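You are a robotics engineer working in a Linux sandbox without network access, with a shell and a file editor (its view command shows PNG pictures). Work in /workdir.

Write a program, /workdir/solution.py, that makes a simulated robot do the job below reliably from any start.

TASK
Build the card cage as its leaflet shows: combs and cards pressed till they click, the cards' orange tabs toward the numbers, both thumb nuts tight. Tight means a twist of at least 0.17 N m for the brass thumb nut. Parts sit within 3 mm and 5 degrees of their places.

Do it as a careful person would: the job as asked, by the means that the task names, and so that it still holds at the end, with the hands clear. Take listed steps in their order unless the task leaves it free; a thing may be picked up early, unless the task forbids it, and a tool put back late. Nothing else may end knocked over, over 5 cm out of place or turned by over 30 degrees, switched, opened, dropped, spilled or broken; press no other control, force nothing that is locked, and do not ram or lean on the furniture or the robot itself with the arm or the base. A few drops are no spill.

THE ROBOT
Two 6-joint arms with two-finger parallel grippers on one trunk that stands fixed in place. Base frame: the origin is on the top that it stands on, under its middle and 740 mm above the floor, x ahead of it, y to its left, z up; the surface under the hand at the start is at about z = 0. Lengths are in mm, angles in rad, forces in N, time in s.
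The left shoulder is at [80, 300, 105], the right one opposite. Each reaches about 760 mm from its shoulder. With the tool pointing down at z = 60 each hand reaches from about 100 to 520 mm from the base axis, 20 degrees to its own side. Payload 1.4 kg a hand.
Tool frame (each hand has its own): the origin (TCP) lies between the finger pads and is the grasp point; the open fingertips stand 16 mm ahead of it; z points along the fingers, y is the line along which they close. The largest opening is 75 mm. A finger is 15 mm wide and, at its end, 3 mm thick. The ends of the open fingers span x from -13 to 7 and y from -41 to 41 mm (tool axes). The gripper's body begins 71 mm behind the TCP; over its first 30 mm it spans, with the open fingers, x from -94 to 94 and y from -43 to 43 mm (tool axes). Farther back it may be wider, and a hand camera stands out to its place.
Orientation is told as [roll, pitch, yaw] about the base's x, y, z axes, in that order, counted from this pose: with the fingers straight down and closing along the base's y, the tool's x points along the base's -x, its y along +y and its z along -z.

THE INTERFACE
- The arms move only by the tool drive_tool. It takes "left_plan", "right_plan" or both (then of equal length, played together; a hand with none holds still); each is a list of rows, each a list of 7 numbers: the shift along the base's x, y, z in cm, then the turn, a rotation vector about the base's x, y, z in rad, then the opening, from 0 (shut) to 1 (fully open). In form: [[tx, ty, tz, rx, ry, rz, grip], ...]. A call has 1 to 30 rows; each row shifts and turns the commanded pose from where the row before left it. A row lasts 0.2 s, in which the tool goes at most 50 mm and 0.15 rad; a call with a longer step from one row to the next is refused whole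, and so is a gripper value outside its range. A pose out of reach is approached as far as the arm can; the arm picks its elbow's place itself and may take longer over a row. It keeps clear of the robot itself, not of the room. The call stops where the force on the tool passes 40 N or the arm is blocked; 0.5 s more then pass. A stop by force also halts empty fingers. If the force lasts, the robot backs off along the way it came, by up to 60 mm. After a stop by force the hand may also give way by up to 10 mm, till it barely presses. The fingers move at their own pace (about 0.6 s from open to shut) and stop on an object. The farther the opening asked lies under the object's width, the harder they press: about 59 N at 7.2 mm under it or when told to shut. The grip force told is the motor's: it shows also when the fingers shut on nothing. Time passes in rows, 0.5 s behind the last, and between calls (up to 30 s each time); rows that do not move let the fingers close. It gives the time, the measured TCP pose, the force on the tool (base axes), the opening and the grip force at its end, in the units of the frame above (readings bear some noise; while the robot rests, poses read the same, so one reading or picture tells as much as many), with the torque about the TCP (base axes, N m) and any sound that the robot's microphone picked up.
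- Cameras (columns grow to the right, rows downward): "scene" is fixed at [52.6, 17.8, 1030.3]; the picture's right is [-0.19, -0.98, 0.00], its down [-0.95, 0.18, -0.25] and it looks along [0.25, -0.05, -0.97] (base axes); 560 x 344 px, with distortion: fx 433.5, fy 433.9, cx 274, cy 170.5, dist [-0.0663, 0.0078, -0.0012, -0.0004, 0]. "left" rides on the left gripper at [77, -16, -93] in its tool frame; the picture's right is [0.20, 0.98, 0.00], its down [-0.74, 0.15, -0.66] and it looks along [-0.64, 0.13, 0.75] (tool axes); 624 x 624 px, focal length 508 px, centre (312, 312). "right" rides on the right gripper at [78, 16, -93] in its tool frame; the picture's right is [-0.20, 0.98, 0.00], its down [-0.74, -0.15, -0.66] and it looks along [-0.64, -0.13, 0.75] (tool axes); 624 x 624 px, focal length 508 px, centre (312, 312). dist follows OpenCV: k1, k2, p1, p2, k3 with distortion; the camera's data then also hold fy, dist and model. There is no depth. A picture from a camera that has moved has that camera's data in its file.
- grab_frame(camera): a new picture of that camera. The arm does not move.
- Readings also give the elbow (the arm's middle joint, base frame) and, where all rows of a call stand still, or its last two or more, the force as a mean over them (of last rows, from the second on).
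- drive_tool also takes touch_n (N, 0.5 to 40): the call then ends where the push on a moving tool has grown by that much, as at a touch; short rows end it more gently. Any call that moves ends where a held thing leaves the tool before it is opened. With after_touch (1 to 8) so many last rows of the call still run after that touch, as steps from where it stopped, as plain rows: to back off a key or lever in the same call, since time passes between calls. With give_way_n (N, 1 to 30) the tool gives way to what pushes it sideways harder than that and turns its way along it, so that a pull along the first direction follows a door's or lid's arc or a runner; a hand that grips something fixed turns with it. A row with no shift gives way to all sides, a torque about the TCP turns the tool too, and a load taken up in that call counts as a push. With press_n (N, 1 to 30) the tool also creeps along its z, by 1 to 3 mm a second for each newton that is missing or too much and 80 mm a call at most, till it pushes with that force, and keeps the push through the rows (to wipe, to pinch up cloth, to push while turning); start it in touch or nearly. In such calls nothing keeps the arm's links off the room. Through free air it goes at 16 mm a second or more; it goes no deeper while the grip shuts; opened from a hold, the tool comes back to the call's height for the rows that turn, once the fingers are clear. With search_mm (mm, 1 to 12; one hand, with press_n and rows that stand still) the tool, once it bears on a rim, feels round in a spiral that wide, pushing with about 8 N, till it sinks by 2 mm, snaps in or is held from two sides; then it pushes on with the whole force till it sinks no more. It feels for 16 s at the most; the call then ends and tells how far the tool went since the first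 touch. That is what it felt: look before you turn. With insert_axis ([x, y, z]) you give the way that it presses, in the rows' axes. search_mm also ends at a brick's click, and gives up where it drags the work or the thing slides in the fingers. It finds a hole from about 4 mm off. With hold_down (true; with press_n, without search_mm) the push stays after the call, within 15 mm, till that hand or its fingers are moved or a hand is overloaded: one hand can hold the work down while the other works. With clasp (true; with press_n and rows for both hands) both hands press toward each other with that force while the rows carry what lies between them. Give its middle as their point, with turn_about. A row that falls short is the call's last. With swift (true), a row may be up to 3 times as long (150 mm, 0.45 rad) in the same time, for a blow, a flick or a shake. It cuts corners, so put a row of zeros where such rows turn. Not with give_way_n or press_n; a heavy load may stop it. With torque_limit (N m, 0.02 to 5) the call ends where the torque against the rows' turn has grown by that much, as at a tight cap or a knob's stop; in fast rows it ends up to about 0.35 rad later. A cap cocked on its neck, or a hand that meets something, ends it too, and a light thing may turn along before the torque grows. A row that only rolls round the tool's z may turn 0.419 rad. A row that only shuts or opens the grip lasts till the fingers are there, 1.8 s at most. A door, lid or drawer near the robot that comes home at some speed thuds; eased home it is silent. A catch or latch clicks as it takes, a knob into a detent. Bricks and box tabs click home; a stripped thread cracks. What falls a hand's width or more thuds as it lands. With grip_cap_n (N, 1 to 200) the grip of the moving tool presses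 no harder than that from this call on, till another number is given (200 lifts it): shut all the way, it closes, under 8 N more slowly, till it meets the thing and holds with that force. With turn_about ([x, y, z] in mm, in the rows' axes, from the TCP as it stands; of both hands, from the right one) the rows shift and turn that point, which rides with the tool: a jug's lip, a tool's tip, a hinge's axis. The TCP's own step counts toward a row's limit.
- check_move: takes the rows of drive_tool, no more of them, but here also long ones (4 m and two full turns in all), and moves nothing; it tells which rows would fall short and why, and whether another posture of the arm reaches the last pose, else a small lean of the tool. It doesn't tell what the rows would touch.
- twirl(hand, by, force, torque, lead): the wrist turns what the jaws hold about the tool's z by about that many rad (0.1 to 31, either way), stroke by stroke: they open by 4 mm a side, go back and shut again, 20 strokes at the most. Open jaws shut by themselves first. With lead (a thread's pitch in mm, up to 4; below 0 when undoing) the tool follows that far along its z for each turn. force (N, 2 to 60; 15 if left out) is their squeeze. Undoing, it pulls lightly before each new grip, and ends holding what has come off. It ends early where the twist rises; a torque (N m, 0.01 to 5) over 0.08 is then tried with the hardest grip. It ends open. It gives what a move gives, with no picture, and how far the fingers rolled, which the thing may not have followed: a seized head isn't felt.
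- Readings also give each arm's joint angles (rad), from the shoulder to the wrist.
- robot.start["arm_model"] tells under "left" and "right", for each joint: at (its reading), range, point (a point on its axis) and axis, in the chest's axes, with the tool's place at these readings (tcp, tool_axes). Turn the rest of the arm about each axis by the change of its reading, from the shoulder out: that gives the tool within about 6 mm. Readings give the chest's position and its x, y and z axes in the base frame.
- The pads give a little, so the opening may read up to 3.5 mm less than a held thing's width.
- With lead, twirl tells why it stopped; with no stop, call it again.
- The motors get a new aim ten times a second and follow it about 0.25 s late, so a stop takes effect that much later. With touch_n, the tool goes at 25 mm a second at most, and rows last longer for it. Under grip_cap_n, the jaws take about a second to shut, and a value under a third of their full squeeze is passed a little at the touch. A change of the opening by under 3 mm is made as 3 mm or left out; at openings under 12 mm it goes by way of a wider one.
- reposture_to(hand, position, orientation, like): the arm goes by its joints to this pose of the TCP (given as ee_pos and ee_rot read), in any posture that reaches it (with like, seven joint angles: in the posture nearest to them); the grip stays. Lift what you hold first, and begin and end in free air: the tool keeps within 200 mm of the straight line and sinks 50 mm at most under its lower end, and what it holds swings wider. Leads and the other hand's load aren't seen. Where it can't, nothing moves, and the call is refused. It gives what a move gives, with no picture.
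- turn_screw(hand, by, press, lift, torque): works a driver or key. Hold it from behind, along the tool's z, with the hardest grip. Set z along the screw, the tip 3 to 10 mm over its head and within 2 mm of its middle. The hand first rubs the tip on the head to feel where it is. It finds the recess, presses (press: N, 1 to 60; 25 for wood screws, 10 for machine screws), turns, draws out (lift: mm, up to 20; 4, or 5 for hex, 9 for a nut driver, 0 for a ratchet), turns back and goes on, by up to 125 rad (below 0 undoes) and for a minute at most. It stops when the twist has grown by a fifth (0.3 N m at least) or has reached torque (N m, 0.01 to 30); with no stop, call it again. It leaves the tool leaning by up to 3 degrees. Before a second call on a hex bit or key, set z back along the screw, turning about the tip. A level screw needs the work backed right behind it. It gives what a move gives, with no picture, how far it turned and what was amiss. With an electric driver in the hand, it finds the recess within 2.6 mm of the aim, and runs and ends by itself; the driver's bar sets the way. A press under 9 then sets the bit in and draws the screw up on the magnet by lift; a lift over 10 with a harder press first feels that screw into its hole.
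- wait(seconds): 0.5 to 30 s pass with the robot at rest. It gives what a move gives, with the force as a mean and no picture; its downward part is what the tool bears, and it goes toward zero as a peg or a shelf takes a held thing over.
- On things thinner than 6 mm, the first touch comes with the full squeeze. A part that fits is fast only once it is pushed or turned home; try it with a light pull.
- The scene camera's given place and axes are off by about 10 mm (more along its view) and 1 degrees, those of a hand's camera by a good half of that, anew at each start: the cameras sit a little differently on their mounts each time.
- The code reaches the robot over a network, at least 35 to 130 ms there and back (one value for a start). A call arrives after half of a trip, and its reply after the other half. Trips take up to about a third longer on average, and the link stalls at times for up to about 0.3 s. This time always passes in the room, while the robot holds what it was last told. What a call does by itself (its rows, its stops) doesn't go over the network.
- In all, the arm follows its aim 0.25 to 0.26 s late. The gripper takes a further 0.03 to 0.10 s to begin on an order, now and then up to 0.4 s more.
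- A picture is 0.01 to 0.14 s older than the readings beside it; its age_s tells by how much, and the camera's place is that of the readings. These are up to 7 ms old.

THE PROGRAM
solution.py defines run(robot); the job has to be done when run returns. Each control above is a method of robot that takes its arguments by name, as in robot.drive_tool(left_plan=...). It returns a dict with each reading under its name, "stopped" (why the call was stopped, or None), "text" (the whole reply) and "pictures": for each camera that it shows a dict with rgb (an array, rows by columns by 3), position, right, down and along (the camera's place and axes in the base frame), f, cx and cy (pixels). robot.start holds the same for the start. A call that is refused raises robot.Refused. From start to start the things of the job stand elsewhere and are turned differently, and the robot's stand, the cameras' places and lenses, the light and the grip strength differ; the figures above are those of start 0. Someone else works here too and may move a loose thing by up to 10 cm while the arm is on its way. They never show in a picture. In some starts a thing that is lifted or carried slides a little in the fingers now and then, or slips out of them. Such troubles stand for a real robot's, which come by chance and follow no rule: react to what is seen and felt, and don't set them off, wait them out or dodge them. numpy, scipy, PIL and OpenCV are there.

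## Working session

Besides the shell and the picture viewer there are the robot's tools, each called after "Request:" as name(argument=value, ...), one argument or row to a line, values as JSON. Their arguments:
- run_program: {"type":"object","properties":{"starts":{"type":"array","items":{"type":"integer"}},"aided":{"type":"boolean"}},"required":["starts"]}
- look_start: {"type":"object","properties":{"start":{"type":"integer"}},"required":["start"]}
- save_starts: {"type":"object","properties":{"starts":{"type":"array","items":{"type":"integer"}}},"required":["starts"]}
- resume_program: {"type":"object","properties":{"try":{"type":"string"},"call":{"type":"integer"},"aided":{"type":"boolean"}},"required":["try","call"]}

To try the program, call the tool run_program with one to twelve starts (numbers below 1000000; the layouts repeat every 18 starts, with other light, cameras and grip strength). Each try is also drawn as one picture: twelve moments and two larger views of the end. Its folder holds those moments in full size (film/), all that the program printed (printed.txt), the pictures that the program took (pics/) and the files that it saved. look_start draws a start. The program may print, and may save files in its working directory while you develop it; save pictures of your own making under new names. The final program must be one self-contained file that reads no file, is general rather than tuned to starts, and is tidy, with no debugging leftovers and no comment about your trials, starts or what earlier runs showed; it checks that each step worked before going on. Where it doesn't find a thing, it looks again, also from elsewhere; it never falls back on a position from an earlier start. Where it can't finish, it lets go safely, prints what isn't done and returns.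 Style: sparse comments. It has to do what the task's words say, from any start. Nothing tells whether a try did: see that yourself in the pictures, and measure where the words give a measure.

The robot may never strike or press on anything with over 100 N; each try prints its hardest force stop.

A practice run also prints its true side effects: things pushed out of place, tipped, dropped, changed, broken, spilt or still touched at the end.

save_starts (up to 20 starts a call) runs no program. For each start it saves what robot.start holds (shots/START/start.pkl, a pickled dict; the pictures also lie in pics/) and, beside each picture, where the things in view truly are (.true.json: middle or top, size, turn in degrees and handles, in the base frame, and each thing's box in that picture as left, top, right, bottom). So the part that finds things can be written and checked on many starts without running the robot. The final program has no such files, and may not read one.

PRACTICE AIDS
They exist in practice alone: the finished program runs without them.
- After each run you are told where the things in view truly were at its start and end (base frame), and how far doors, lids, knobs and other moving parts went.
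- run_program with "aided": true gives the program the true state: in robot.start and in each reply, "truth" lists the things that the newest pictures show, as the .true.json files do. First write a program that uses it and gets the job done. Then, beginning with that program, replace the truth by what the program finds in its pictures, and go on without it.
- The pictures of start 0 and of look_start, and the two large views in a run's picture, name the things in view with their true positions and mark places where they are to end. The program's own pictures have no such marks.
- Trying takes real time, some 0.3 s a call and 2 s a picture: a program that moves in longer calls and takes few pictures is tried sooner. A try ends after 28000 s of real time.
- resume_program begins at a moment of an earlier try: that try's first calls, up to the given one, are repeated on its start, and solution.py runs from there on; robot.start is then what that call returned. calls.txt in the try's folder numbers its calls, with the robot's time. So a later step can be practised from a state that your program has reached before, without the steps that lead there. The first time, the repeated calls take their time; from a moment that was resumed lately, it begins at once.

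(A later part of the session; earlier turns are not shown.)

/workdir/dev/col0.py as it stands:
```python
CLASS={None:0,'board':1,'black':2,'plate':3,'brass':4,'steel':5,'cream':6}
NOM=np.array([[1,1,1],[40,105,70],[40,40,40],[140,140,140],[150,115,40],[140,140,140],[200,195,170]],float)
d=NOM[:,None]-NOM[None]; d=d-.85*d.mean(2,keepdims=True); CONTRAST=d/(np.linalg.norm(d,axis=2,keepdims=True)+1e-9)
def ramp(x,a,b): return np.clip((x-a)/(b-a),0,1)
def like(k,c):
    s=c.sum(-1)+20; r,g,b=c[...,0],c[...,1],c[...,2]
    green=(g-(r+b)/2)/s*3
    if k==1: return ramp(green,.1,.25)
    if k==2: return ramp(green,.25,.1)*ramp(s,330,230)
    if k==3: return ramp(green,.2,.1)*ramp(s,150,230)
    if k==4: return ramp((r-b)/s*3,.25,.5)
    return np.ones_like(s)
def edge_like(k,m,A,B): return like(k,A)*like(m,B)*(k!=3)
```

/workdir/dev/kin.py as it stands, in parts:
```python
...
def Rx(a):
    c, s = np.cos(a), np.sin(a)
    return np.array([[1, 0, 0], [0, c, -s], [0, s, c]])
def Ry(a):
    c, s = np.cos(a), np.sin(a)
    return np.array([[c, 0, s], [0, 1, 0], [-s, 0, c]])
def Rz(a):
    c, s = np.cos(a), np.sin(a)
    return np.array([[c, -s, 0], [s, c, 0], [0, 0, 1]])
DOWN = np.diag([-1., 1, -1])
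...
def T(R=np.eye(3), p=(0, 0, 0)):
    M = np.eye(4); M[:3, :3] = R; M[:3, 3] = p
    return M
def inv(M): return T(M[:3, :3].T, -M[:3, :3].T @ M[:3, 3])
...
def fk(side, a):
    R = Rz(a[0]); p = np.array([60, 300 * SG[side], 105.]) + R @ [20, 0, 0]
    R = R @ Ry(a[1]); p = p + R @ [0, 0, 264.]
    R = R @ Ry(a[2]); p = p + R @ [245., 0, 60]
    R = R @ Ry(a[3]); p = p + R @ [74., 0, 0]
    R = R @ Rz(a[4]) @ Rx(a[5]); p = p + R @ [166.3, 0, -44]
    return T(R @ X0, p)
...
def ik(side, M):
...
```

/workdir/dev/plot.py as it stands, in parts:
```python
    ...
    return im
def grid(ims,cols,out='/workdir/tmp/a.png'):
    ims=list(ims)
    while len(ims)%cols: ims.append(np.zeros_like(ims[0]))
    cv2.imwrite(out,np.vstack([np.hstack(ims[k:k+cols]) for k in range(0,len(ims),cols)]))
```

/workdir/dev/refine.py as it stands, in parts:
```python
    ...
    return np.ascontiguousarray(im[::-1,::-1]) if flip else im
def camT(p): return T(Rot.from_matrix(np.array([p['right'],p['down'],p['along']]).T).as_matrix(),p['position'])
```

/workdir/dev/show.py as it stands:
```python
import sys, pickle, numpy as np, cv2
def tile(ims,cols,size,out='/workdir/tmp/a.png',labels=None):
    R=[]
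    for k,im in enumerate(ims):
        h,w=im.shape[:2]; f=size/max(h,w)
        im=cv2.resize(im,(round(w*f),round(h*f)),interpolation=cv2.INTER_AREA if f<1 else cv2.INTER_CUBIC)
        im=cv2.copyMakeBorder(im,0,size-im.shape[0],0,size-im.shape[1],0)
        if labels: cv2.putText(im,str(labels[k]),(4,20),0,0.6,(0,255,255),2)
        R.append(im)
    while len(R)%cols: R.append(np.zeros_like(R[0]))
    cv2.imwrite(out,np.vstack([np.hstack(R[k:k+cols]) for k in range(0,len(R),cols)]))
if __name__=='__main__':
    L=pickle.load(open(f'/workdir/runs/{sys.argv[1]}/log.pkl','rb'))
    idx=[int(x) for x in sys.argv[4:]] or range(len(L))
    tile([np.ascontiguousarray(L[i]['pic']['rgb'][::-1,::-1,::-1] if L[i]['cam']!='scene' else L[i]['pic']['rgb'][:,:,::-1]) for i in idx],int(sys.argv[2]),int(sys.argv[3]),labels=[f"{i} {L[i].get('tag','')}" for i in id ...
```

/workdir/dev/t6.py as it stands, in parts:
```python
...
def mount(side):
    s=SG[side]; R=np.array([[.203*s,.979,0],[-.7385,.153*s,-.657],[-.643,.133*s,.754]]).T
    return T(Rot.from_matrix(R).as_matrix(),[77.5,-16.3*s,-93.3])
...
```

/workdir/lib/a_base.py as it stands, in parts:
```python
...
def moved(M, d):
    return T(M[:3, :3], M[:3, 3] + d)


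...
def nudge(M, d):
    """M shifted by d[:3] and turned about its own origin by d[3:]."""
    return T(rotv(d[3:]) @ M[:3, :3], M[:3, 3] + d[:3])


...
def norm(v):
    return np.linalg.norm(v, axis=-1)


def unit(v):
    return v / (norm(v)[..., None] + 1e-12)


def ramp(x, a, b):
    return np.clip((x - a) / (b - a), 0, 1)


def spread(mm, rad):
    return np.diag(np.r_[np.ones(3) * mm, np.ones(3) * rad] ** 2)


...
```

```bash
cd /workdir; cat > lib/b_colours.py <<'E'
# ---------------------------------------------------------------- colours

# Per colour, with the table top as grey of brightness 1: hue and its tolerance in degrees,
# then the ramps (from, to) of saturation and of brightness that rise into it and fall out of it.
PALETTE = {
    'other': (0, 999, (-2, -1, 8, 9), (-2, -1, 8, 9)),
    'green': (145, 35, (.1, .22, 8, 9), (.05, .12, 8, 9)),
    'black': (0, 999, (-2, -1, .2, .35), (-2, -1, .55, .75)),
    'grey': (0, 999, (-2, -1, .1, .18), (.35, .55, 8, 9)),
    'cream': (42, 45, (.03, .06, .24, .32), (.35, .5, 8, 9)),
    'paper': (42, 60, (.0, .04, .2, .3), (.9, 1.2, 8, 9)),
    'white': (0, 999, (-2, -1, .15, .25), (.7, 1., 8, 9)),
    'brass': (42, 18, (.16, .3, 8, 9), (.15, .3, 8, 9)),
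    'orange': (25, 14, (.4, .55, 8, 9), (.3, .45, 8, 9)),
    'red': (2, 16, (.35, .55, 8, 9), (.1, .2, 8, 9)),
    'yellow': (46, 14, (.45, .6, 8, 9), (.15, .3, 8, 9)),
    'blue': (222, 25, (.15, .3, 8, 9), (.1, .2, 8, 9)),
}
CODE = {name: k for k, name in enumerate(PALETTE)}
HIDDEN, NOTHING = -2, -1


def tone(rgb):
    """Hue, saturation and brightness."""
    r, g, b = rgb[..., 0], rgb[..., 1], rgb[..., 2]
    value = (r + g + b) / 3
    x, y = r - (g + b) / 2, (g - b) * .866
    return np.degrees(np.arctan2(y, x)), np.hypot(x, y) / (value + .05) * 2 / 3, value


def likeness(code, tones):
    hue, tolerance, *ramps = list(PALETTE.values())[code]
    like = ramp(np.abs((tones[0] - hue + 180) % 360 - 180), tolerance * 1.2, tolerance * .7)
    for x, (a, b, c, d) in zip(tones[1:], ramps):
        like = like * ramp(x, a, b) * ramp(x, d, c)
    return like


E
cat > lib/c_shape.py <<'E'
# ---------------------------------------------------------------- shapes

def box(x, y, z):
    return np.array(list(itertools.product(x, y, z)), float)


def rod(x, y, r, z, n=24):
    turns = (np.arange(n) + .5) * 2 * PI / n
    return np.array([[x + r * np.cos(a), y + r * np.sin(a), h] for a in turns for h in z])


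def hole(x, y, z, r, colour, n=10):
    """Outline points of a dark hole in a face that looks up (z above 0) or down."""
    turns = np.arange(n) * 2 * PI / n
    return [[x + r * c, y + r * s, z, -s, c, 0, 0, 0, 1 if z > 0 else -1, -c, -s, 0, CODE[colour], CODE['other']]
            for c, s in zip(np.cos(turns), np.sin(turns))]


class Shape:
    """Convex solids (corners, colour), points along their edges, and boxes that enclose them."""

    def __init__(self, solids, marks=(), step=3., bulk=None):
        self.solids = solids
        self.corners = np.vstack([V for V, _ in solids])
        self.low, self.high = self.corners.min(0), self.corners.max(0)
        self.middle = (self.low + self.high) / 2
        self.bulk = [(T(p=(V.min(0) + V.max(0)) / 2), np.ptp(V, axis=0) / 2) for V in bulk or [self.corners]]
        self.parts, rows = [], list(marks)
        for V, colour in solids:
            hull, code = ConvexHull(V), CODE.get(colour, HIDDEN)
            self.parts.append((np.unique(hull.equations.round(5), axis=0), code, V.mean(0), norm(V - V.mean(0)).max()))
            for i, k in np.ndindex(hull.neighbors.shape if colour else (0, 0)):
                n1, n2 = hull.equations[[i, hull.neighbors[i, k]], :3]
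                if hull.neighbors[i, k] > i and n1 @ n2 < .9995:
                    a, b = V[np.delete(hull.simplices[i], k)]
                    n = max(1, int(norm(b - a) / step))
                    rows += [[*(a + (b - a) * (m + .5) / n), *unit(b - a), *n1, *n2, code, NOTHING] for m in range(n)]
        rows = np.array(rows).reshape(-1, 14)
        self.P, self.tangent, self.n1, self.n2 = (rows[:, k:k + 3] for k in (0, 3, 6, 9))
        self.inside, self.outside = rows[:, 12].astype(int), rows[:, 13].astype(int)

    def cast(self, eye, D):
        """Distance along each ray to the first solid, and that solid's colour."""
        far, colour = np.full(len(D), np.inf), np.full(len(D), NOTHING)
        for E, code, centre, radius in self.parts:
            near = np.nonzero((centre - eye) @ (centre - eye) - (D @ (centre - eye)) ** 2 < radius ** 2)[0]
            if len(near):
                rate = D[near] @ E[:, :3].T
                t = -(E[:, :3] @ eye + E[:, 3]) / np.where(np.abs(rate) < 1e-9, 1e-9, rate)
                enter, leave = np.where(rate < 0, t, 0).max(1), np.where(rate >= 0, t, np.inf).min(1)
                hit = (enter < leave) & (enter < far[near])
                far[near[hit]], colour[near[hit]] = enter[hit], code
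        return far, colour


E
cat > lib/e_vision.py <<'E'
# ---------------------------------------------------------------- pictures

def camera_pose(picture):
    axes = np.array([picture['right'], picture['down'], picture['along']]).T
    return T(Rotation.from_matrix(axes).as_matrix(), picture['position'])


class View:
    """A picture with its camera's pose; `covers` are the (shape, pose) pairs of the robot that hide part of it."""

    def __init__(self, picture, C, white, covers=()):
        self.C, self.covers = C, list(covers)
        self.f = np.array([picture['f'], picture.get('fy', picture['f'])])
        self.c = np.array([picture['cx'], picture['cy']]) - .5
        self.dist = np.array(picture.get('dist', [0] * 5), float)
        self.rgb = cv2.GaussianBlur(picture['rgb'].astype(np.float32), (0, 0), .7) / np.float32(white)
        self.size = np.array(self.rgb.shape[1::-1])

    @property
    def eye(self):
        return self.C[:3, 3]

    def project(self, X):
        c = (X - self.eye) @ self.C[:3, :3]
        n = c[..., :2] / np.maximum(c[..., 2:], 1)
        if self.dist.any():
            k1, k2, p1, p2, k3 = self.dist
            x, y = n[..., 0], n[..., 1]
            r = np.minimum(x * x + y * y, 2)
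            g = 1 + r * (k1 + r * (k2 + r * k3))
            n = np.stack([x * g + 2 * p1 * x * y + p2 * (r + 2 * x * x), y * g + 2 * p2 * x * y + p1 * (r + 2 * y * y)], -1)
        return n * self.f + self.c

    def rays(self, U):
        n = (np.asarray(U, float) - self.c) / self.f
        if self.dist.any():
            n = cv2.undistortPoints(n.reshape(-1, 1, 2), np.eye(3), self.dist).reshape(n.shape)
        return unit(np.concatenate([n, np.ones_like(n[..., :1])], -1)) @ self.C[:3, :3].T

    def ground(self, U, z=0.):
        D = self.rays(U)
        return self.eye + D * ((z - self.eye[2]) / np.minimum(D[..., 2], -1e-3))[..., None]

    def sample(self, U):
        U = U.astype(np.float32)
        return cv2.remap(self.rgb, U[..., 0], U[..., 1], cv2.INTER_LINEAR, borderMode=cv2.BORDER_REPLICATE)

    def within(self, U, rim=3):
        return ((U > rim) & (U < self.size - 1 - rim)).all(-1)


def cast(things, eye, D):
    far, colour = np.full(len(D), np.inf), np.full(len(D), NOTHING)
    for shape, M in things:
        t, code = shape.cast(at(inv(M), eye), D @ M[:3, :3])
        hit = t < far
        far[hit], colour[hit] = t[hit], code[hit]
    return far, colour


def outline(view, shape, M, others):
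    """The points of a shape's outline that a view should show, their normals, and the colours on both sides."""
    eye = at(inv(M), view.eye) - shape.P
    d1, d2, mark = (eye * shape.n1).sum(1), (eye * shape.n2).sum(1), shape.outside >= 0
    X = at(M, shape.P)
    U = view.project(X)
    i = np.nonzero(np.where(mark, d1 > .3 * norm(eye), d1 * d2 < 0) & view.within(U, 4))[0]
    X, U, mark = X[i], U[i], mark[i]
    if not len(i):
        return i, U, i, i
    N = unit(view.project(X + .3 * shape.tangent[i] @ M[:3, :3].T) - U)[:, ::-1] * [-1, 1]
    out = np.where(mark[:, None], shape.n2[i], shape.n1[i] + shape.n2[i]) @ M[:3, :3].T
    N *= np.where(((view.project(X + .1 * out) - U) * N).sum(1) < 0, -1, 1)[:, None]
    rays = view.rays(np.vstack([U + k * N for k in (0, -1.5, 1.5, 3)]))
    far, colour = (a.reshape(4, -1) for a in cast([(shape, M), *others, *view.covers], view.eye, rays))
    distance = norm(X - view.eye)
    outside = np.where(mark, shape.outside[i], colour[2])
    ok = (far[0] > distance - .7) & (far[2:] > distance - 4).all(0) & (colour[:2] != HIDDEN).all(0)
    ok &= mark | (colour[1] == shape.inside[i]) & (outside != shape.inside[i])
    return i[ok], N[ok], shape.inside[i][ok], np.maximum(outside[ok], 0)


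def edges(view, U, N, inside, outside, reach):
    """For each point, the offsets along its normal and how much each looks like the expected edge."""
    t = np.arange(-reach - 3, reach + 4)
    line = U[:, None] + t[:, None] * N[:, None]
    P = sum(view.sample(line + k * (N[:, ::-1] * [1, -1])[:, None]) for k in (-1.2, 0, 1.2)) / 3
    g = norm(P[:, :-2] - P[:, 2:])
    a, b, c = g[:, 1:-3], g[:, 2:-2], g[:, 3:-1]
    before, after = (P[:, :-6] + P[:, 1:-5]) / 2, (P[:, 6:] + P[:, 5:-1]) / 2
    q = np.zeros_like(b)
    for k, m in set(zip(inside, outside)):
        rows = (inside == k) & (outside == m)
        inner, outer = tone(before[rows]), tone(after[rows])
        q[rows] = likeness(k, inner) * likeness(m, outer) * (1 - .8 * likeness(k, outer) * (k != CODE['other']))
    q *= (b >= a) & (b > c) & view.within(line[:, 3:-3], 2)
    return t[3:-3] + np.clip(.5 * (a - c) / np.minimum(a - 2 * b + c, -1e-6), -.5, .5), q * b * b / (b * b + .05 ** 2)


class Fit:
    """A shape's pose from its edges in some views, with M0 and cov as what was known before."""

    def __init__(self, shape, M0, cov, views, others=(), reach=(12, 6, 3), start=None):
        M, W0 = M0 if start is None else start, np.linalg.inv(cov)
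        H, self.found, self.count, self.trace = W0, 0, 0, {}
        for R in reach:
            data = []
            for view in views:
                i, N, inside, outside = outline(view, shape, M, others)
                if len(i) > 2:
                    U = view.project(at(M, shape.P[i]))
                    data.append((view, shape.P[i], N, U, *edges(view, U, N, inside, outside, R)))
            for sigma in np.maximum(R * np.array([.7, .5, .35, .25, .17]), .7):
                H, g, self.found, self.count = W0.copy(), -W0 @ gap(M, M0), 0, 0
                for view, P, N, U, t, q in data:
                    X = at(M, P)
                    V = view.project(X)
                    r = t - ((V - U) * N).sum(1)[:, None]
                    w = q * np.exp(-.5 * (r / sigma) ** 2)
                    r, w = (w * r).sum(1) / (w.sum(1) + 1e-9), w.sum(1) / (w.sum(1) + .15)
                    G = np.stack([((view.project(X + .1 * e) - V) * N).sum(1) * 10 for e in np.eye(3)], 1)
                    J = np.hstack([G, np.cross(X - M[:3, 3], G)])
                    weighted = J.T * w / (1.5 ** 2 + (sigma / 2) ** 2)
                    H += weighted @ J
                    g += weighted @ r
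                    self.found += (w > .5).sum()
                    self.count += len(w)
                    self.trace[id(view)] = (V, N, r, w, P)  # dev
                M = nudge(M, np.linalg.solve(H, g))
        self.M, self.cov, self.share = M, np.linalg.inv(H), self.found / max(self.count, 1)


def shifts(shape, M, view, others, radius, most=1):
    """The picture shifts, within a radius, that best lay a shape's outline on edges."""
    i, N, inside, outside = outline(view, shape, M, others)
    if len(i) < 6:
        return [np.zeros(2)]
    q = edges(view, view.project(at(M, shape.P[i])), N, inside, outside, int(radius * 1.42) + 2)[1]
    q = cv2.GaussianBlur(cv2.dilate(q, np.ones((1, 3))), (0, 1), 2)
    S = np.array(list(itertools.product(range(-radius, radius + 1, 2), repeat=2)), float)
    score = q[np.arange(len(i)), np.rint(S @ N.T).astype(int) + q.shape[1] // 2].mean(1)
    best = []
    for _ in range(most):
        best.append(S[score.argmax()])
        score[norm(S - best[-1]) < 12] = 0
    return best


def slid(M, shape, view, pixels):
    """M moved across a view by so many pixels."""
    depth = (at(M, shape.middle) - view.eye) @ view.C[:3, 2]
    return moved(M, view.C[:3, :2] @ (pixels / view.f) * depth)


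E
cat > dev/dv.py <<'E'
import pickle,sys,time,glob,os,json
def load(upto='z'):
    src=''.join(open(f).read() for f in sorted(glob.glob('/workdir/lib/*.py')) if os.path.basename(f)[0]<=upto)
    return src
def bind(shape):
    out=[]
    for P,t in zip(shape.P,shape.tangent):
        found=None
        for k,(V,_) in enumerate(shape.solids):
            d=V-P; al=d@t; on=np.nonzero(np.linalg.norm(d-al[:,None]*t,axis=1)<1e-4)[0]
            lo=[j for j in on if al[j]<0]; hi=[j for j in on if al[j]>0]
            if lo and hi: found=(k,lo[0],hi[0],-al[lo[0]]/(al[hi[0]]-al[lo[0]])); break
        out.append(found)
    return out
def refine(make,g,free,items,rounds=3,reach=(6,3),step=3.):
    "make(g)->(solids,marks); items: list of [M,M0,cov,views,others]"
    g=np.array(g,float)
    for it in range(rounds):
        sh=Shape(*make(g),step=step); bd=bind(sh); key={tuple(p):k for k,p in enumerate(sh.P)}
        def pts(g):
            S,K=make(g); return np.array([K[n][:3] if n<len(K) else S[b[0]][0][b[1]]*(1-b[3])+S[b[0]][0][b[2]]*b[3] for n,b in enumerate(bd)])
        dP=[(pts(g+np.eye(len(g))[j]*.01)-sh.P)/.01 for j in free]
        H=np.eye(len(free))*1e-1; b=np.zeros(len(free)); allr=[]; sh_=[]
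        for item in items:
            f=Fit(sh,item[1],item[2],item[3],item[4],reach=reach,start=item[0]); item[0]=M=f.M; item[5:]=[f]; sh_.append(f.share)
            Js=[];rs=[]
            for view in item[3]:
                if id(view) not in f.trace: continue
                V,N,r,w,P=f.trace[id(view)]; idx=[key[tuple(p)] for p in P]; X=at(M,P)
                G=np.stack([((view.project(X+.1*e)-view.project(X))*N).sum(1)*10 for e in np.eye(3)],1)
                J=np.hstack([G,np.cross(X-M[:3,3],G),np.stack([(d[idx]@M[:3,:3].T*G).sum(1) for d in dP],1)])
                Js.append(J*np.sqrt(w)[:,None]); rs.append(r*np.sqrt(w)); allr+=list(r[w>.5])
            if not Js: continue
            J=np.vstack(Js); r=np.concatenate(rs); A=J.T@J; c=J.T@r
            W=np.linalg.inv(item[2])*2.4; K=np.linalg.inv(A[:6,:6]+W); c[:6]-=W@gap(M,item[1])
            H+=A[6:,6:]-A[6:,:6]@K@A[:6,6:]; b+=c[6:]-A[6:,:6]@K@c[:6]
        g[free]+=np.linalg.solve(H,b); print(it,g,len(allr),np.std(allr).round(3),np.mean(sh_).round(2))
    print('sd',np.sqrt(np.diag(np.linalg.inv(H)))*.5)
    return g
def draw(view,fits,flip=True,scale=2):
    im=np.clip(view.rgb[:,:,::-1]*120,0,255).astype(np.uint8); im=cv2.resize(im,None,fx=scale,fy=scale)
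    for f in fits:
        if id(view) in f.trace:
            V,N,r,w,P=f.trace[id(view)]
            for v,k in zip(V,w): cv2.circle(im,tuple(np.rint((v+.5)*scale-.5).astype(int)),scale//2+1,(0,255,255) if k>.5 else (255,0,255),-1)
    return np.ascontiguousarray(im[::-1,::-1]) if flip else im
def tile(ims,cols,size,out='/workdir/tmp/a.png',labels=None):
    R=[]
    for k,im in enumerate(ims):
        h,w=im.shape[:2]; f=size/max(h,w)
        im=cv2.resize(im,(round(w*f),round(h*f)),interpolation=cv2.INTER_AREA if f<1 else cv2.INTER_CUBIC)
        im=cv2.copyMakeBorder(im,0,size-im.shape[0],0,size-im.shape[1],0)
        if labels is not None: cv2.putText(im,str(labels[k]),(4,20),0,0.6,(0,255,255),2)
        R.append(im)
    while len(R)%cols: R.append(np.zeros_like(R[0]))
    cv2.imwrite(out,np.vstack([np.hstack(R[k:k+cols]) for k in range(0,len(R),cols)]))
exec(load(os.environ.get('UPTO','z')))
np.set_printoptions(precision=2,suppress=True,linewidth=200)
E
cat > lib/d_parts.py <<'E'
PITCH, PIN, STUD, STUD_TOP = 28., np.array([41., 101.5]), 124., 86.


def cage_shape():
    """Its frame lies on the board's top, slot 1 toward +y and the numbers toward -x."""
    sockets = [box((-33.2, 25.3), (k * PITCH - 4.4, k * PITCH + 4.4), (0, 12)) for k in range(-3, 4)]
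    pins = [rod(*PIN * s, 1.75, (0, 11), 6) for s in itertools.product((1, -1), repeat=2)]
    studs = [rod(0, y, 2, (0, STUD_TOP), 8) for y in (STUD, -STUD)]
    feet = [rod(0, y, 6, (-6, 0), 6) for y in (STUD, -STUD)]
    board, plate = box((-51.8, 51.8), (-111.9, 111.9), (-1.06, 0)), box((-62, 62), (-138, 138), (-14, -6))
    solids = [(board, 'green'), (box((-51.7, 51.7), (-111.8, 111.8), (-6, -1.06)), 'black'), (plate, 'grey')]
    solids += [(V, 'black') for V in sockets] + [(V, None) for V in pins + studs + feet]
    shape = Shape(solids, step=4, bulk=[plate, np.vstack([board, solids[1][0]]), np.vstack(sockets), *pins, *studs, *feet])
    keep = shape.inside != CODE['grey']
    for name in ('P', 'tangent', 'n1', 'n2', 'inside', 'outside'):
        setattr(shape, name, getattr(shape, name)[keep])
    return shape


def finger_shape():
    """The finger on the tool's +y side, its pad at y = 0."""
    tip = np.array([[-6.05, -.29, 14.98], [7.11, -.29, 16], [7.11, 2.74, 16], [-6, 2.7, 15]])
    neck = np.array([[-28.9, 1.04, -10.54], [7.05, -.29, -10.54], [7.05, 7.5, -10.54], [-28, 7.5, -10.54]])
    waist = np.array([[-50.95, 2.31, -35], [7.1, 2.3, -35], [7.1, 17.66, -35], [-50, 17.6, -35]])
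    root = np.array([[-80, 3, -60], [7.1, 3, -60], [7.1, 30, -60], [-80, 30, -60]])
    return [np.vstack(pair) for pair in ((tip, neck), (neck, waist), (waist, root))]


CAGE = cage_shape()
FINGER = Shape([(V, None) for V in finger_shape()])
BODY = Shape([(box((-100, 12), (-80, 80), (-90, -58)), None)])
MIRROR = np.diag([1., -1, 1, 1])


def hand_covers(tool, width):
    return [(FINGER, tool @ T(p=[0, width / 2, 0])), (FINGER, tool @ MIRROR @ T(p=[0, width / 2, 0])), (BODY, tool)]


E
cd dev; cat > t7.py <<'E'
exec(open('dv.py').read())
from scipy.optimize import least_squares
L=pickle.load(open('../runs/003_start0/log.pkl','rb')); S0=pickle.load(open('../shots/0/start.pkl','rb'))
K=T(p=[418,-110,14])
MOUNT={'left':None,'right':None}
def toolM(o,side): r=o[side+'_ee_rot']; return T(Rz(r[2])@Ry(r[1])@Rx(r[0])@DOWN,o[side+'_ee_pos'])
FS=Shape([(V,'black') for V in finger_shape()[:2]],step=1.5)
TWO=Shape([(V+[0,37.5,0],'black') for V in finger_shape()[:2]]+[((V+[0,37.5,0])*[1,-1,1],'black') for V in finger_shape()[:2]],step=1.5)
ims=[];views={}
for side in SIGN:
    I=[i for i,e in enumerate(L) if e['side']==side]
    rep=inv(toolM(S0,side))@camera_pose(S0['pictures'][side])
    e=L[22 if side=='right' else 24]; white=np.median(e['pic']['rgb'][:150,:300].reshape(-1,3),0); print(white)
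    vs=[View(L[i]['pic'],rep,white) for i in I[:6]]
    s=shifts(TWO,np.eye(4),vs[0],[],48)[0]
    Mc=T(p=rep[:3,3]); 
    f=Fit(TWO,np.eye(4),spread(5,.008),vs,start=slid(np.eye(4),TWO,vs[0],s),reach=(10,5,3)); print(side,s,f.share,f.M[:3,3]); mount=inv(f.M)@rep; print(mount[:3,3]-rep[:3,3]); ims.append(draw(vs[0],[f]))
    x=np.zeros(15); 
    def cam(x,i): return T(p=x[6:9])@fk(side,ik(side,camera_pose(L[i]['pic'])@inv(rep))+x[:6])@nudge(mount,x[9:])
    for it in range(2):
        obs={}
        for i in I:
            C=cam(x,i); v=View(L[i]['pic'],C,white,hand_covers(C@inv(mount),75)); views[i]=v
            fs=[Fit(CAGE,K,spread(12,.04) if it==0 else spread(2,.006),[v],start=slid(K,CAGE,v,s)) for s in (shifts(CAGE,K,v,[],40,3) if it==0 else [np.zeros(2)])]
            f=max(fs,key=lambda f:f.found); 
            if it: print(i,f.found,f.count,gap(f.M,K)*[1,1,1,57,57,57])
            if f.share>.6 and f.found>80: obs[i]=(inv(C)@f.M,f.cov)
            if it and i in(3,10,17,27): ims.append(draw(v,[f]))
        def res(x): return np.r_[np.concatenate([np.linalg.cholesky(np.linalg.inv(c+spread(.4,.002))).T@gap(cam(x,i)@m,K) for i,(m,c) in obs.items()]),x[:6]/.04,x[6:9]/3,x[9:12]/1.5,x[12:]/.005]
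        x=least_squares(res,x,loss='soft_l1').x; print(x[:6]*57,x[6:12],x[12:]*57)
    for i in I:
        C=cam(x,i); views[i]=(C,white,C@inv(nudge(mount,x[9:])))
pickle.dump(views,open('../tmp/v3.pkl','wb'))
tile(ims,3,620)
E
time python3 t7.py
```

```text
[166. 161. 156.]
left [28.  4.] 0.27045177045177043 [-1.1   5.51  2.31]
[-0.34  0.9  -4.62]
[-0.09  0.33 -0.72 -0.7  -0.32 -3.46] [-6.7   1.46  1.47  2.25 -0.22 -1.43] [-2.31 -1.13 -0.03]
24 0 0 [0. 0. 0. 0. 0. 0.]
25 71 74 [-0.57  2.37 -2.6  -0.1   0.03 -0.01]
26 72 78 [ 0.43  0.84 -1.68 -0.02  0.03 -0.02]
27 262 305 [ 0.18 -0.33 -0.62 -0.11  0.01  0.01]
28 326 346 [-0.89 -0.43 -0.11  0.   -0.08 -0.16]
29 410 459 [ 0.32  0.66 -0.02  0.03 -0.03  0.09]
30 362 410 [-2.   -1.29  0.24 -0.15  0.17 -0.24]
31 273 318 [ 0.05 -0.03  0.4  -0.01  0.03  0.05]
32 425 442 [ 0.5   0.65 -0.4  -0.1   0.2  -0.02]
33 122 145 [ 0.21 -0.76 -0.71 -0.    0.1  -0.06]
34 83 94 [-1.   -0.86  0.26  0.11 -0.02 -0.04]
35 35 45 [-1.18  0.99 -1.9  -0.07  0.    0.04]
36 0 0 [0. 0. 0. 0. 0. 0.]
[-0.21  0.14 -0.75 -0.41 -0.32 -3.6 ] [-4.77  1.16  0.46  2.95 -0.3  -1.09] [-2.34 -1.21 -0.02]
[119. 122. 119.]
right [-4. 10.] 0.542910447761194 [-0.93 -1.16 -2.27]
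[ 0.64 -0.85  1.64]
[ 0.21  0.46 -0.25 -2.88 -0.62  0.99] [-12.74   0.1    0.91  -0.78   1.34  -4.18] [ 0.33 -0.42 -0.07]
0 154 192 [-0.15  0.24 -1.41 -0.1   0.08  0.21]
1 333 378 [ 0.66 -0.35 -0.34  0.02  0.13 -0.04]
2 361 422 [-0.03  0.77 -0.41 -0.02 -0.01  0.14]
3 388 435 [ 0.51 -0.59  0.11  0.09  0.07 -0.08]
4 422 459 [ 0.66 -0.5  -0.06  0.08 -0.07 -0.02]
5 340 387 [-0.15 -0.02  0.75  0.14  0.07 -0.07]
6 225 245 [-0.21  0.25  0.42  0.2  -0.01 -0.  ]
7 379 414 [-0.52  0.24  1.12 -0.01  0.24 -0.01]
8 448 483 [ 0.25 -0.47  0.44  0.06  0.14  0.09]
9 366 426 [-0.42  0.94 -0.25  0.29  0.1   0.04]
10 346 417 [ 0.13 -0.91 -0.25  0.23  0.1  -0.06]
11 278 337 [ 0.03  0.38 -0.33  0.47  0.2   0.03]
12 320 452 [ 0.08 -0.03  0.26  0.17  0.22  0.01]
13 248 320 [ 0.04  0.69 -0.43  0.09  0.17  0.09]
14 315 380 [-0.19  0.02 -0.26  0.03  0.24 -0.05]
15 224 315 [-0.08  0.34  0.3   0.09  0.17 -0.03]
16 355 388 [-0.55  1.16  0.42  0.08 -0.04  0.19]
17 91 106 [-0.38 -0.01 -0.26 -0.04  0.03  0.02]
18 104 132 [0.53 1.07 0.84 0.13 0.12 0.09]
19 275 289 [ 0.36 -0.94 -0.1   0.05  0.15  0.09]
20 100 116 [-0.22 -0.49 -0.26 -0.22 -0.35  0.02]
21 8 13 [-0.   -1.38 -0.8   0.04  0.01 -0.01]
22 0 0 [0. 0. 0. 0. 0. 0.]
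23 116 123 [ 0.31  0.25 -1.87 -0.03  0.2   0.09]
[ 0.21  0.47 -0.23 -2.92 -0.62  0.99] [-12.87   0.06   0.78  -0.78   1.31  -4.43] [ 0.33 -0.42 -0.07]
real	0m5.226s
user	0m6.874s
sys	0m0.228s
```

View /workdir/tmp/a.png

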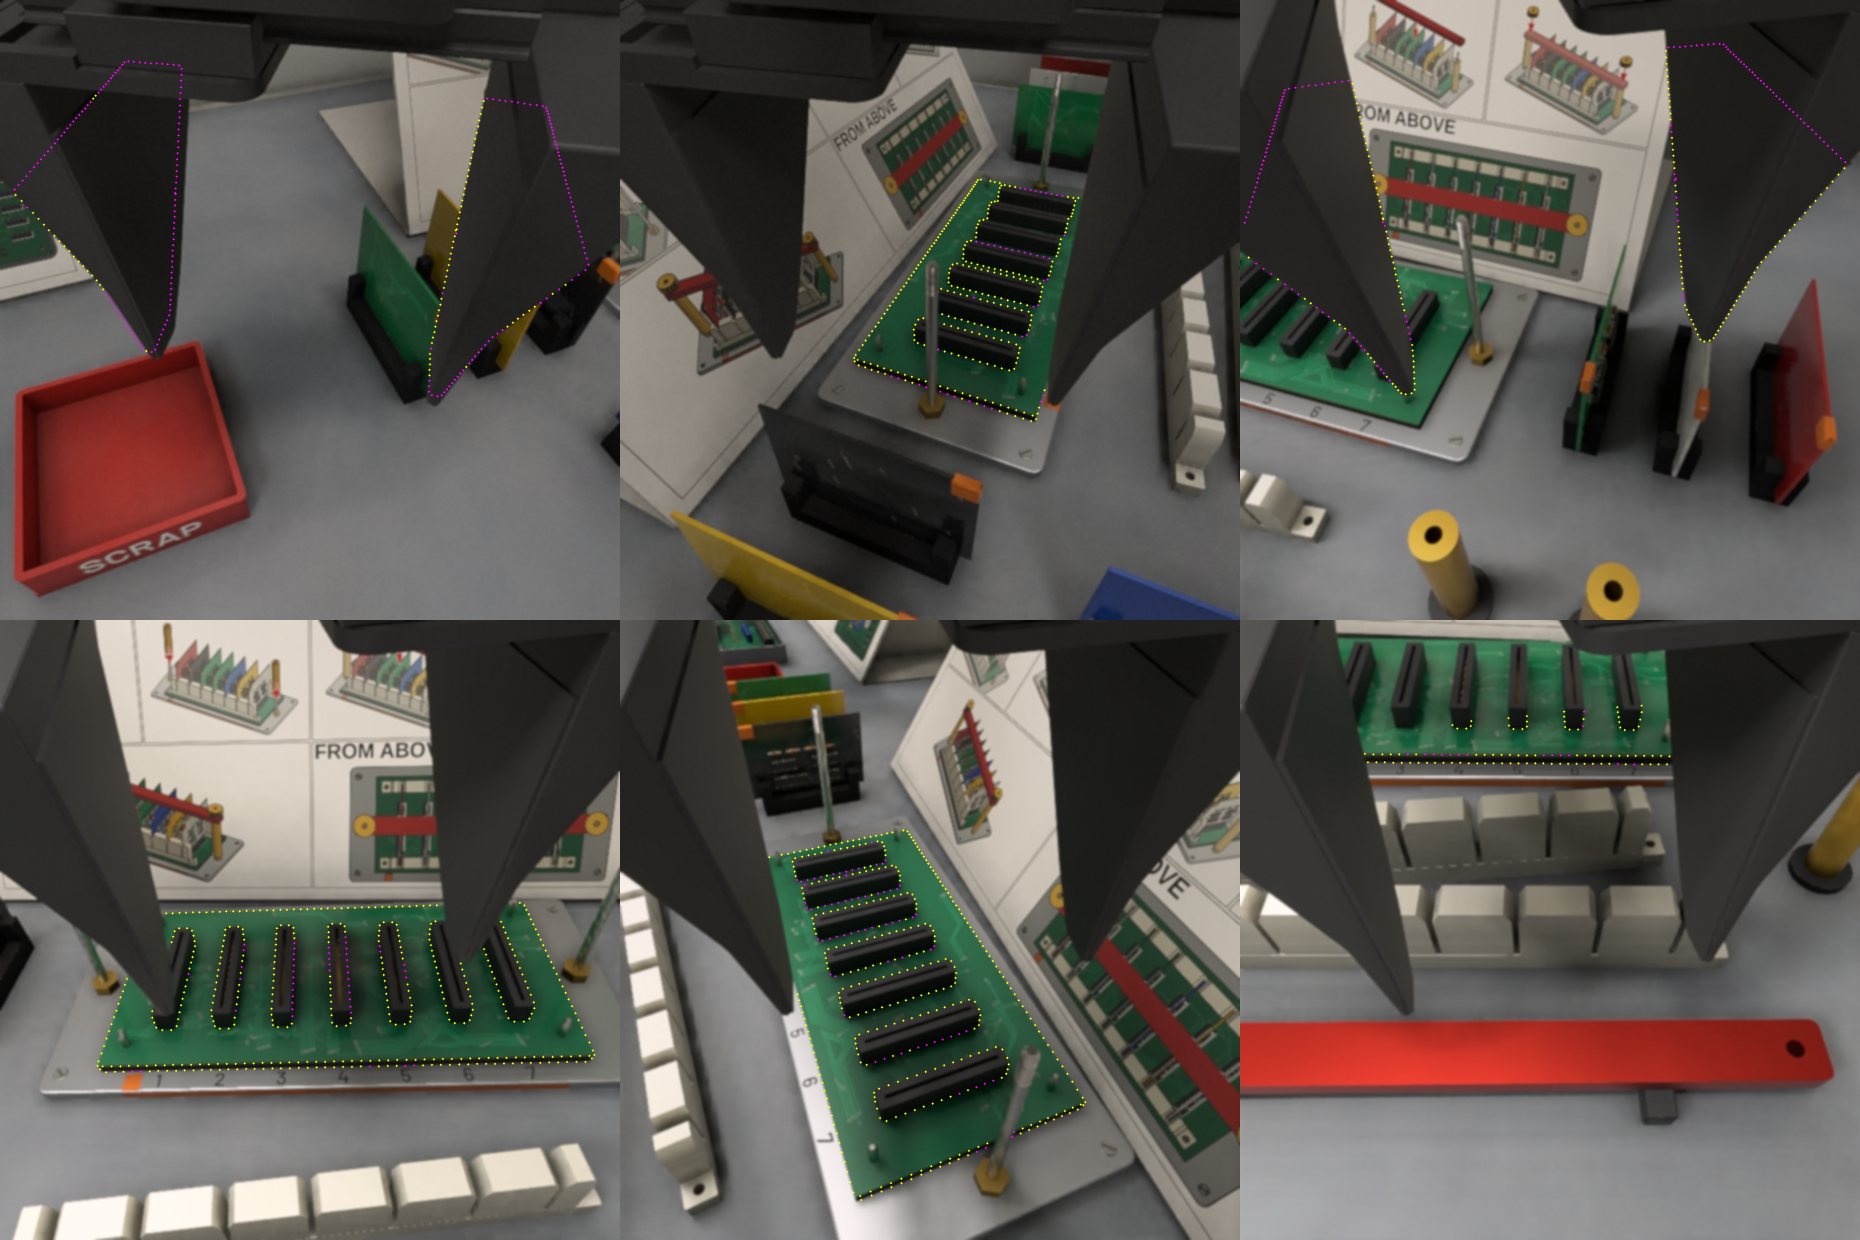

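```bash
cd /workdir/dev; sed -i 's/^ims=\[\]$/print(X*[1,1,1,57,57,57]); ims=[]/' t6.py; python3 t6.py | tail -48; python3 -c "
exec(open('dv.py').read())
def toolM(o,side): r=o[side+'_ee_rot']; return T(Rz(r[2])@Ry(r[1])@Rx(r[0])@DOWN,o[side+'_ee_pos'])
for i in range(18):
    S0=pickle.load(open(f'../shots/{i}/start.pkl','rb'))
    print(i,*[np.r_[(m:=inv(toolM(S0,side))@camera_pose(S0['pictures'][side]))[:3,3],m[:3,2],S0['pictures'][side]['f']] for side in SIGN])
"
```

```text
[-50.84   2.3   -6.02   7.07   2.77   7.05   7.53 -10.64   7.13  17.62  -0.25  14.99] 6201 0.44
[-50.92   2.31  -6.03   7.1    2.75   7.05   7.51 -10.57   7.11  17.65  -0.28  14.99] 6135 0.41
[-50.95   2.31  -6.05   7.11   2.74   7.05   7.5  -10.54   7.1   17.66  -0.29  14.98] 6136 0.41
sd [0.7  0.07 0.67 0.66 0.08 0.65 0.09 0.25 0.66 0.22 0.07 0.18 0.69 0.52 0.36 0.   0.   0.  ]
[[-50.95   2.31 -35.  ]
 [ -6.05  -0.29  14.98]
 [  7.11  -0.29  16.  ]
 [  7.11   2.74  16.  ]
 [  7.05   7.5  -10.54]
 [  7.1   17.66 -35.  ]]
[ 0.    0.06  1.87 -0.    0.    0.  ] [4.67 3.41 5.05] [0.32 0.27 0.3 ] [10.78  7.89 15.55]
[-2.64 -0.81  2.23 -0.    0.   -0.  ] [-7.14 -1.36  3.23  0.    0.01  0.01] [ 1.72 -5.61 -7.38 -0.    0.    0.01] [ 0.41 -0.22  1.61 -0.01  0.01 -0.  ]
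[[ 1.72 -5.61 -7.38 -0.21  0.28  0.48]
 [ 0.41 -0.22  1.61 -0.78  0.35 -0.14]
 [-0.1   4.66  1.05  0.04 -0.07  0.27]
 [-4.09  0.53  2.69  0.34  0.17 -0.27]
 [-1.97  3.21  6.01  0.18 -0.11  0.41]
 [-2.46  2.9  -3.82 -0.15  0.39 -0.1 ]
 [-5.88 -2.24  8.35 -0.56  0.12  0.08]
 [-1.51  0.9   6.82  0.16 -0.12 -0.33]
 [-1.69  3.49  6.45  0.22 -0.49 -0.44]
 [ 0.66 -4.28 -1.13 -0.18 -0.12 -0.22]
 [-2.64 -0.81  2.23 -0.15  0.25 -0.01]
 [-7.14 -1.36  3.23  0.26  0.44  0.46]
 [ 6.93 -2.5  -3.01 -0.22  0.23  0.31]
 [ 4.04 -2.01  2.33 -0.32  0.43 -0.31]
 [ 2.05 -3.2   3.66 -0.07 -0.26  0.36]
 [-0.42 -2.16 -2.54 -0.07  0.01  0.24]
 [-0.5  -1.11  5.34  0.01  0.29 -0.14]
 [-2.39  7.2   2.45  0.37  0.04 -0.56]
 [10.78  7.89  5.87 -0.47  0.06 -0.  ]
 [-4.01  4.02  2.1  -0.    0.46 -0.54]
 [10.26  2.98 -7.21 -0.26  0.07  0.25]
 [-3.08 -2.14 -0.5  -0.31 -0.06  0.  ]
 [-3.    0.02 15.55  0.17  0.27  0.79]
 [ 9.27  7.11 -3.84 -0.55 -0.2  -0.27]
 [-5.64  2.03  4.03  0.42 -0.16 -0.01]
 [-6.26 -0.65 -3.36 -0.11 -0.2   0.14]
 [-0.32  0.21  9.95  0.03 -0.5   0.12]
 [-0.51 -3.56  1.23  0.24 -0.36  0.11]
 [-0.88 -2.42  5.63  0.65  0.03  0.16]
 [-3.85 -0.84  3.49 -0.07  0.39 -0.1 ]
 [-0.7  -0.12  0.06 -0.02  0.1  -0.1 ]
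 [ 9.46  3.14 -7.03 -0.43  0.1   0.3 ]
 [ 2.3  -0.94 -0.95  0.48 -0.17 -0.42]
 [ 1.28 -4.46  5.87  0.28 -0.15 -0.04]
 [-5.35 -2.33  7.37  0.17 -0.2  -0.17]
 [ 5.33 -5.1  -5.19 -0.4  -0.47 -0.13]]
0 [ 78.54 -15.11 -93.98  -0.64   0.13   0.75 507.8 ] [ 77.28  16.9  -92.29  -0.64  -0.13   0.75 507.8 ]
1 [ 77.88 -17.64 -94.32  -0.64   0.13   0.75 507.8 ] [ 78.09  16.15 -92.46  -0.64  -0.13   0.75 507.8 ]
2 [ 78.36 -17.08 -94.23  -0.64   0.13   0.76 507.8 ] [ 77.69  16.4  -92.27  -0.64  -0.13   0.76 507.8 ]
3 [ 76.89 -15.54 -93.96  -0.64   0.13   0.75 507.8 ] [ 77.13  16.18 -92.76  -0.64  -0.13   0.75 507.8 ]
4 [ 76.71 -16.85 -94.02  -0.64   0.13   0.76 507.8 ] [ 77.61  15.47 -92.61  -0.64  -0.13   0.76 507.8 ]
5 [ 77.09 -15.26 -94.01  -0.64   0.13   0.75 507.8 ] [ 76.86  15.95 -92.61  -0.64  -0.13   0.75 507.8 ]
6 [ 77.14 -16.98 -94.01  -0.64   0.13   0.75 507.8 ] [ 78.15  15.84 -92.55  -0.64  -0.13   0.75 507.8 ]
7 [ 77.1  -15.26 -93.97  -0.64   0.13   0.75 507.8 ] [ 76.99  16.05 -92.63  -0.64  -0.13   0.75 507.8 ]
8 [ 78.19 -15.56 -94.22  -0.64   0.13   0.76 507.8 ] [ 77.39  16.72 -92.43  -0.64  -0.13   0.75 507.8 ]
9 [ 76.21 -16.69 -94.2   -0.64   0.13   0.75 507.8 ] [ 77.87  15.3  -92.31  -0.64  -0.13   0.75 507.8 ]
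10 [ 77.75 -15.28 -94.01  -0.64   0.13   0.75 507.8 ] [ 77.24  16.63 -92.18  -0.64  -0.13   0.75 507.8 ]
11 [ 76.08 -16.44 -94.1   -0.64   0.13   0.75 507.8 ] [ 77.36  15.69 -92.21  -0.64  -0.13   0.76 507.8 ]
12 [ 76.53 -15.47 -93.84  -0.64   0.13   0.76 507.8 ] [ 78.14  15.73 -91.9   -0.64  -0.13   0.75 507.8 ]
13 [ 76.72 -15.89 -94.08  -0.64   0.13   0.75 507.8 ] [ 77.09  15.55 -92.82  -0.64  -0.13   0.76 507.8 ]
14 [ 76.21 -16.79 -94.14  -0.64   0.13   0.75 507.8 ] [ 77.54  15.39 -92.26  -0.64  -0.13   0.75 507.8 ]
15 [ 76.47 -16.57 -93.93  -0.64   0.13   0.75 507.8 ] [ 77.51  15.47 -92.41  -0.64  -0.13   0.75 507.8 ]
16 [ 77.46 -15.13 -93.96  -0.64   0.13   0.75 507.8 ] [ 76.91  16.15 -92.86  -0.64  -0.13   0.76 507.8 ]
17 [ 79.14 -16.47 -94.14  -0.64   0.13   0.75 507.8 ] [ 77.75  16.63 -92.22  -0.64  -0.14   0.75 507.8 ]
```

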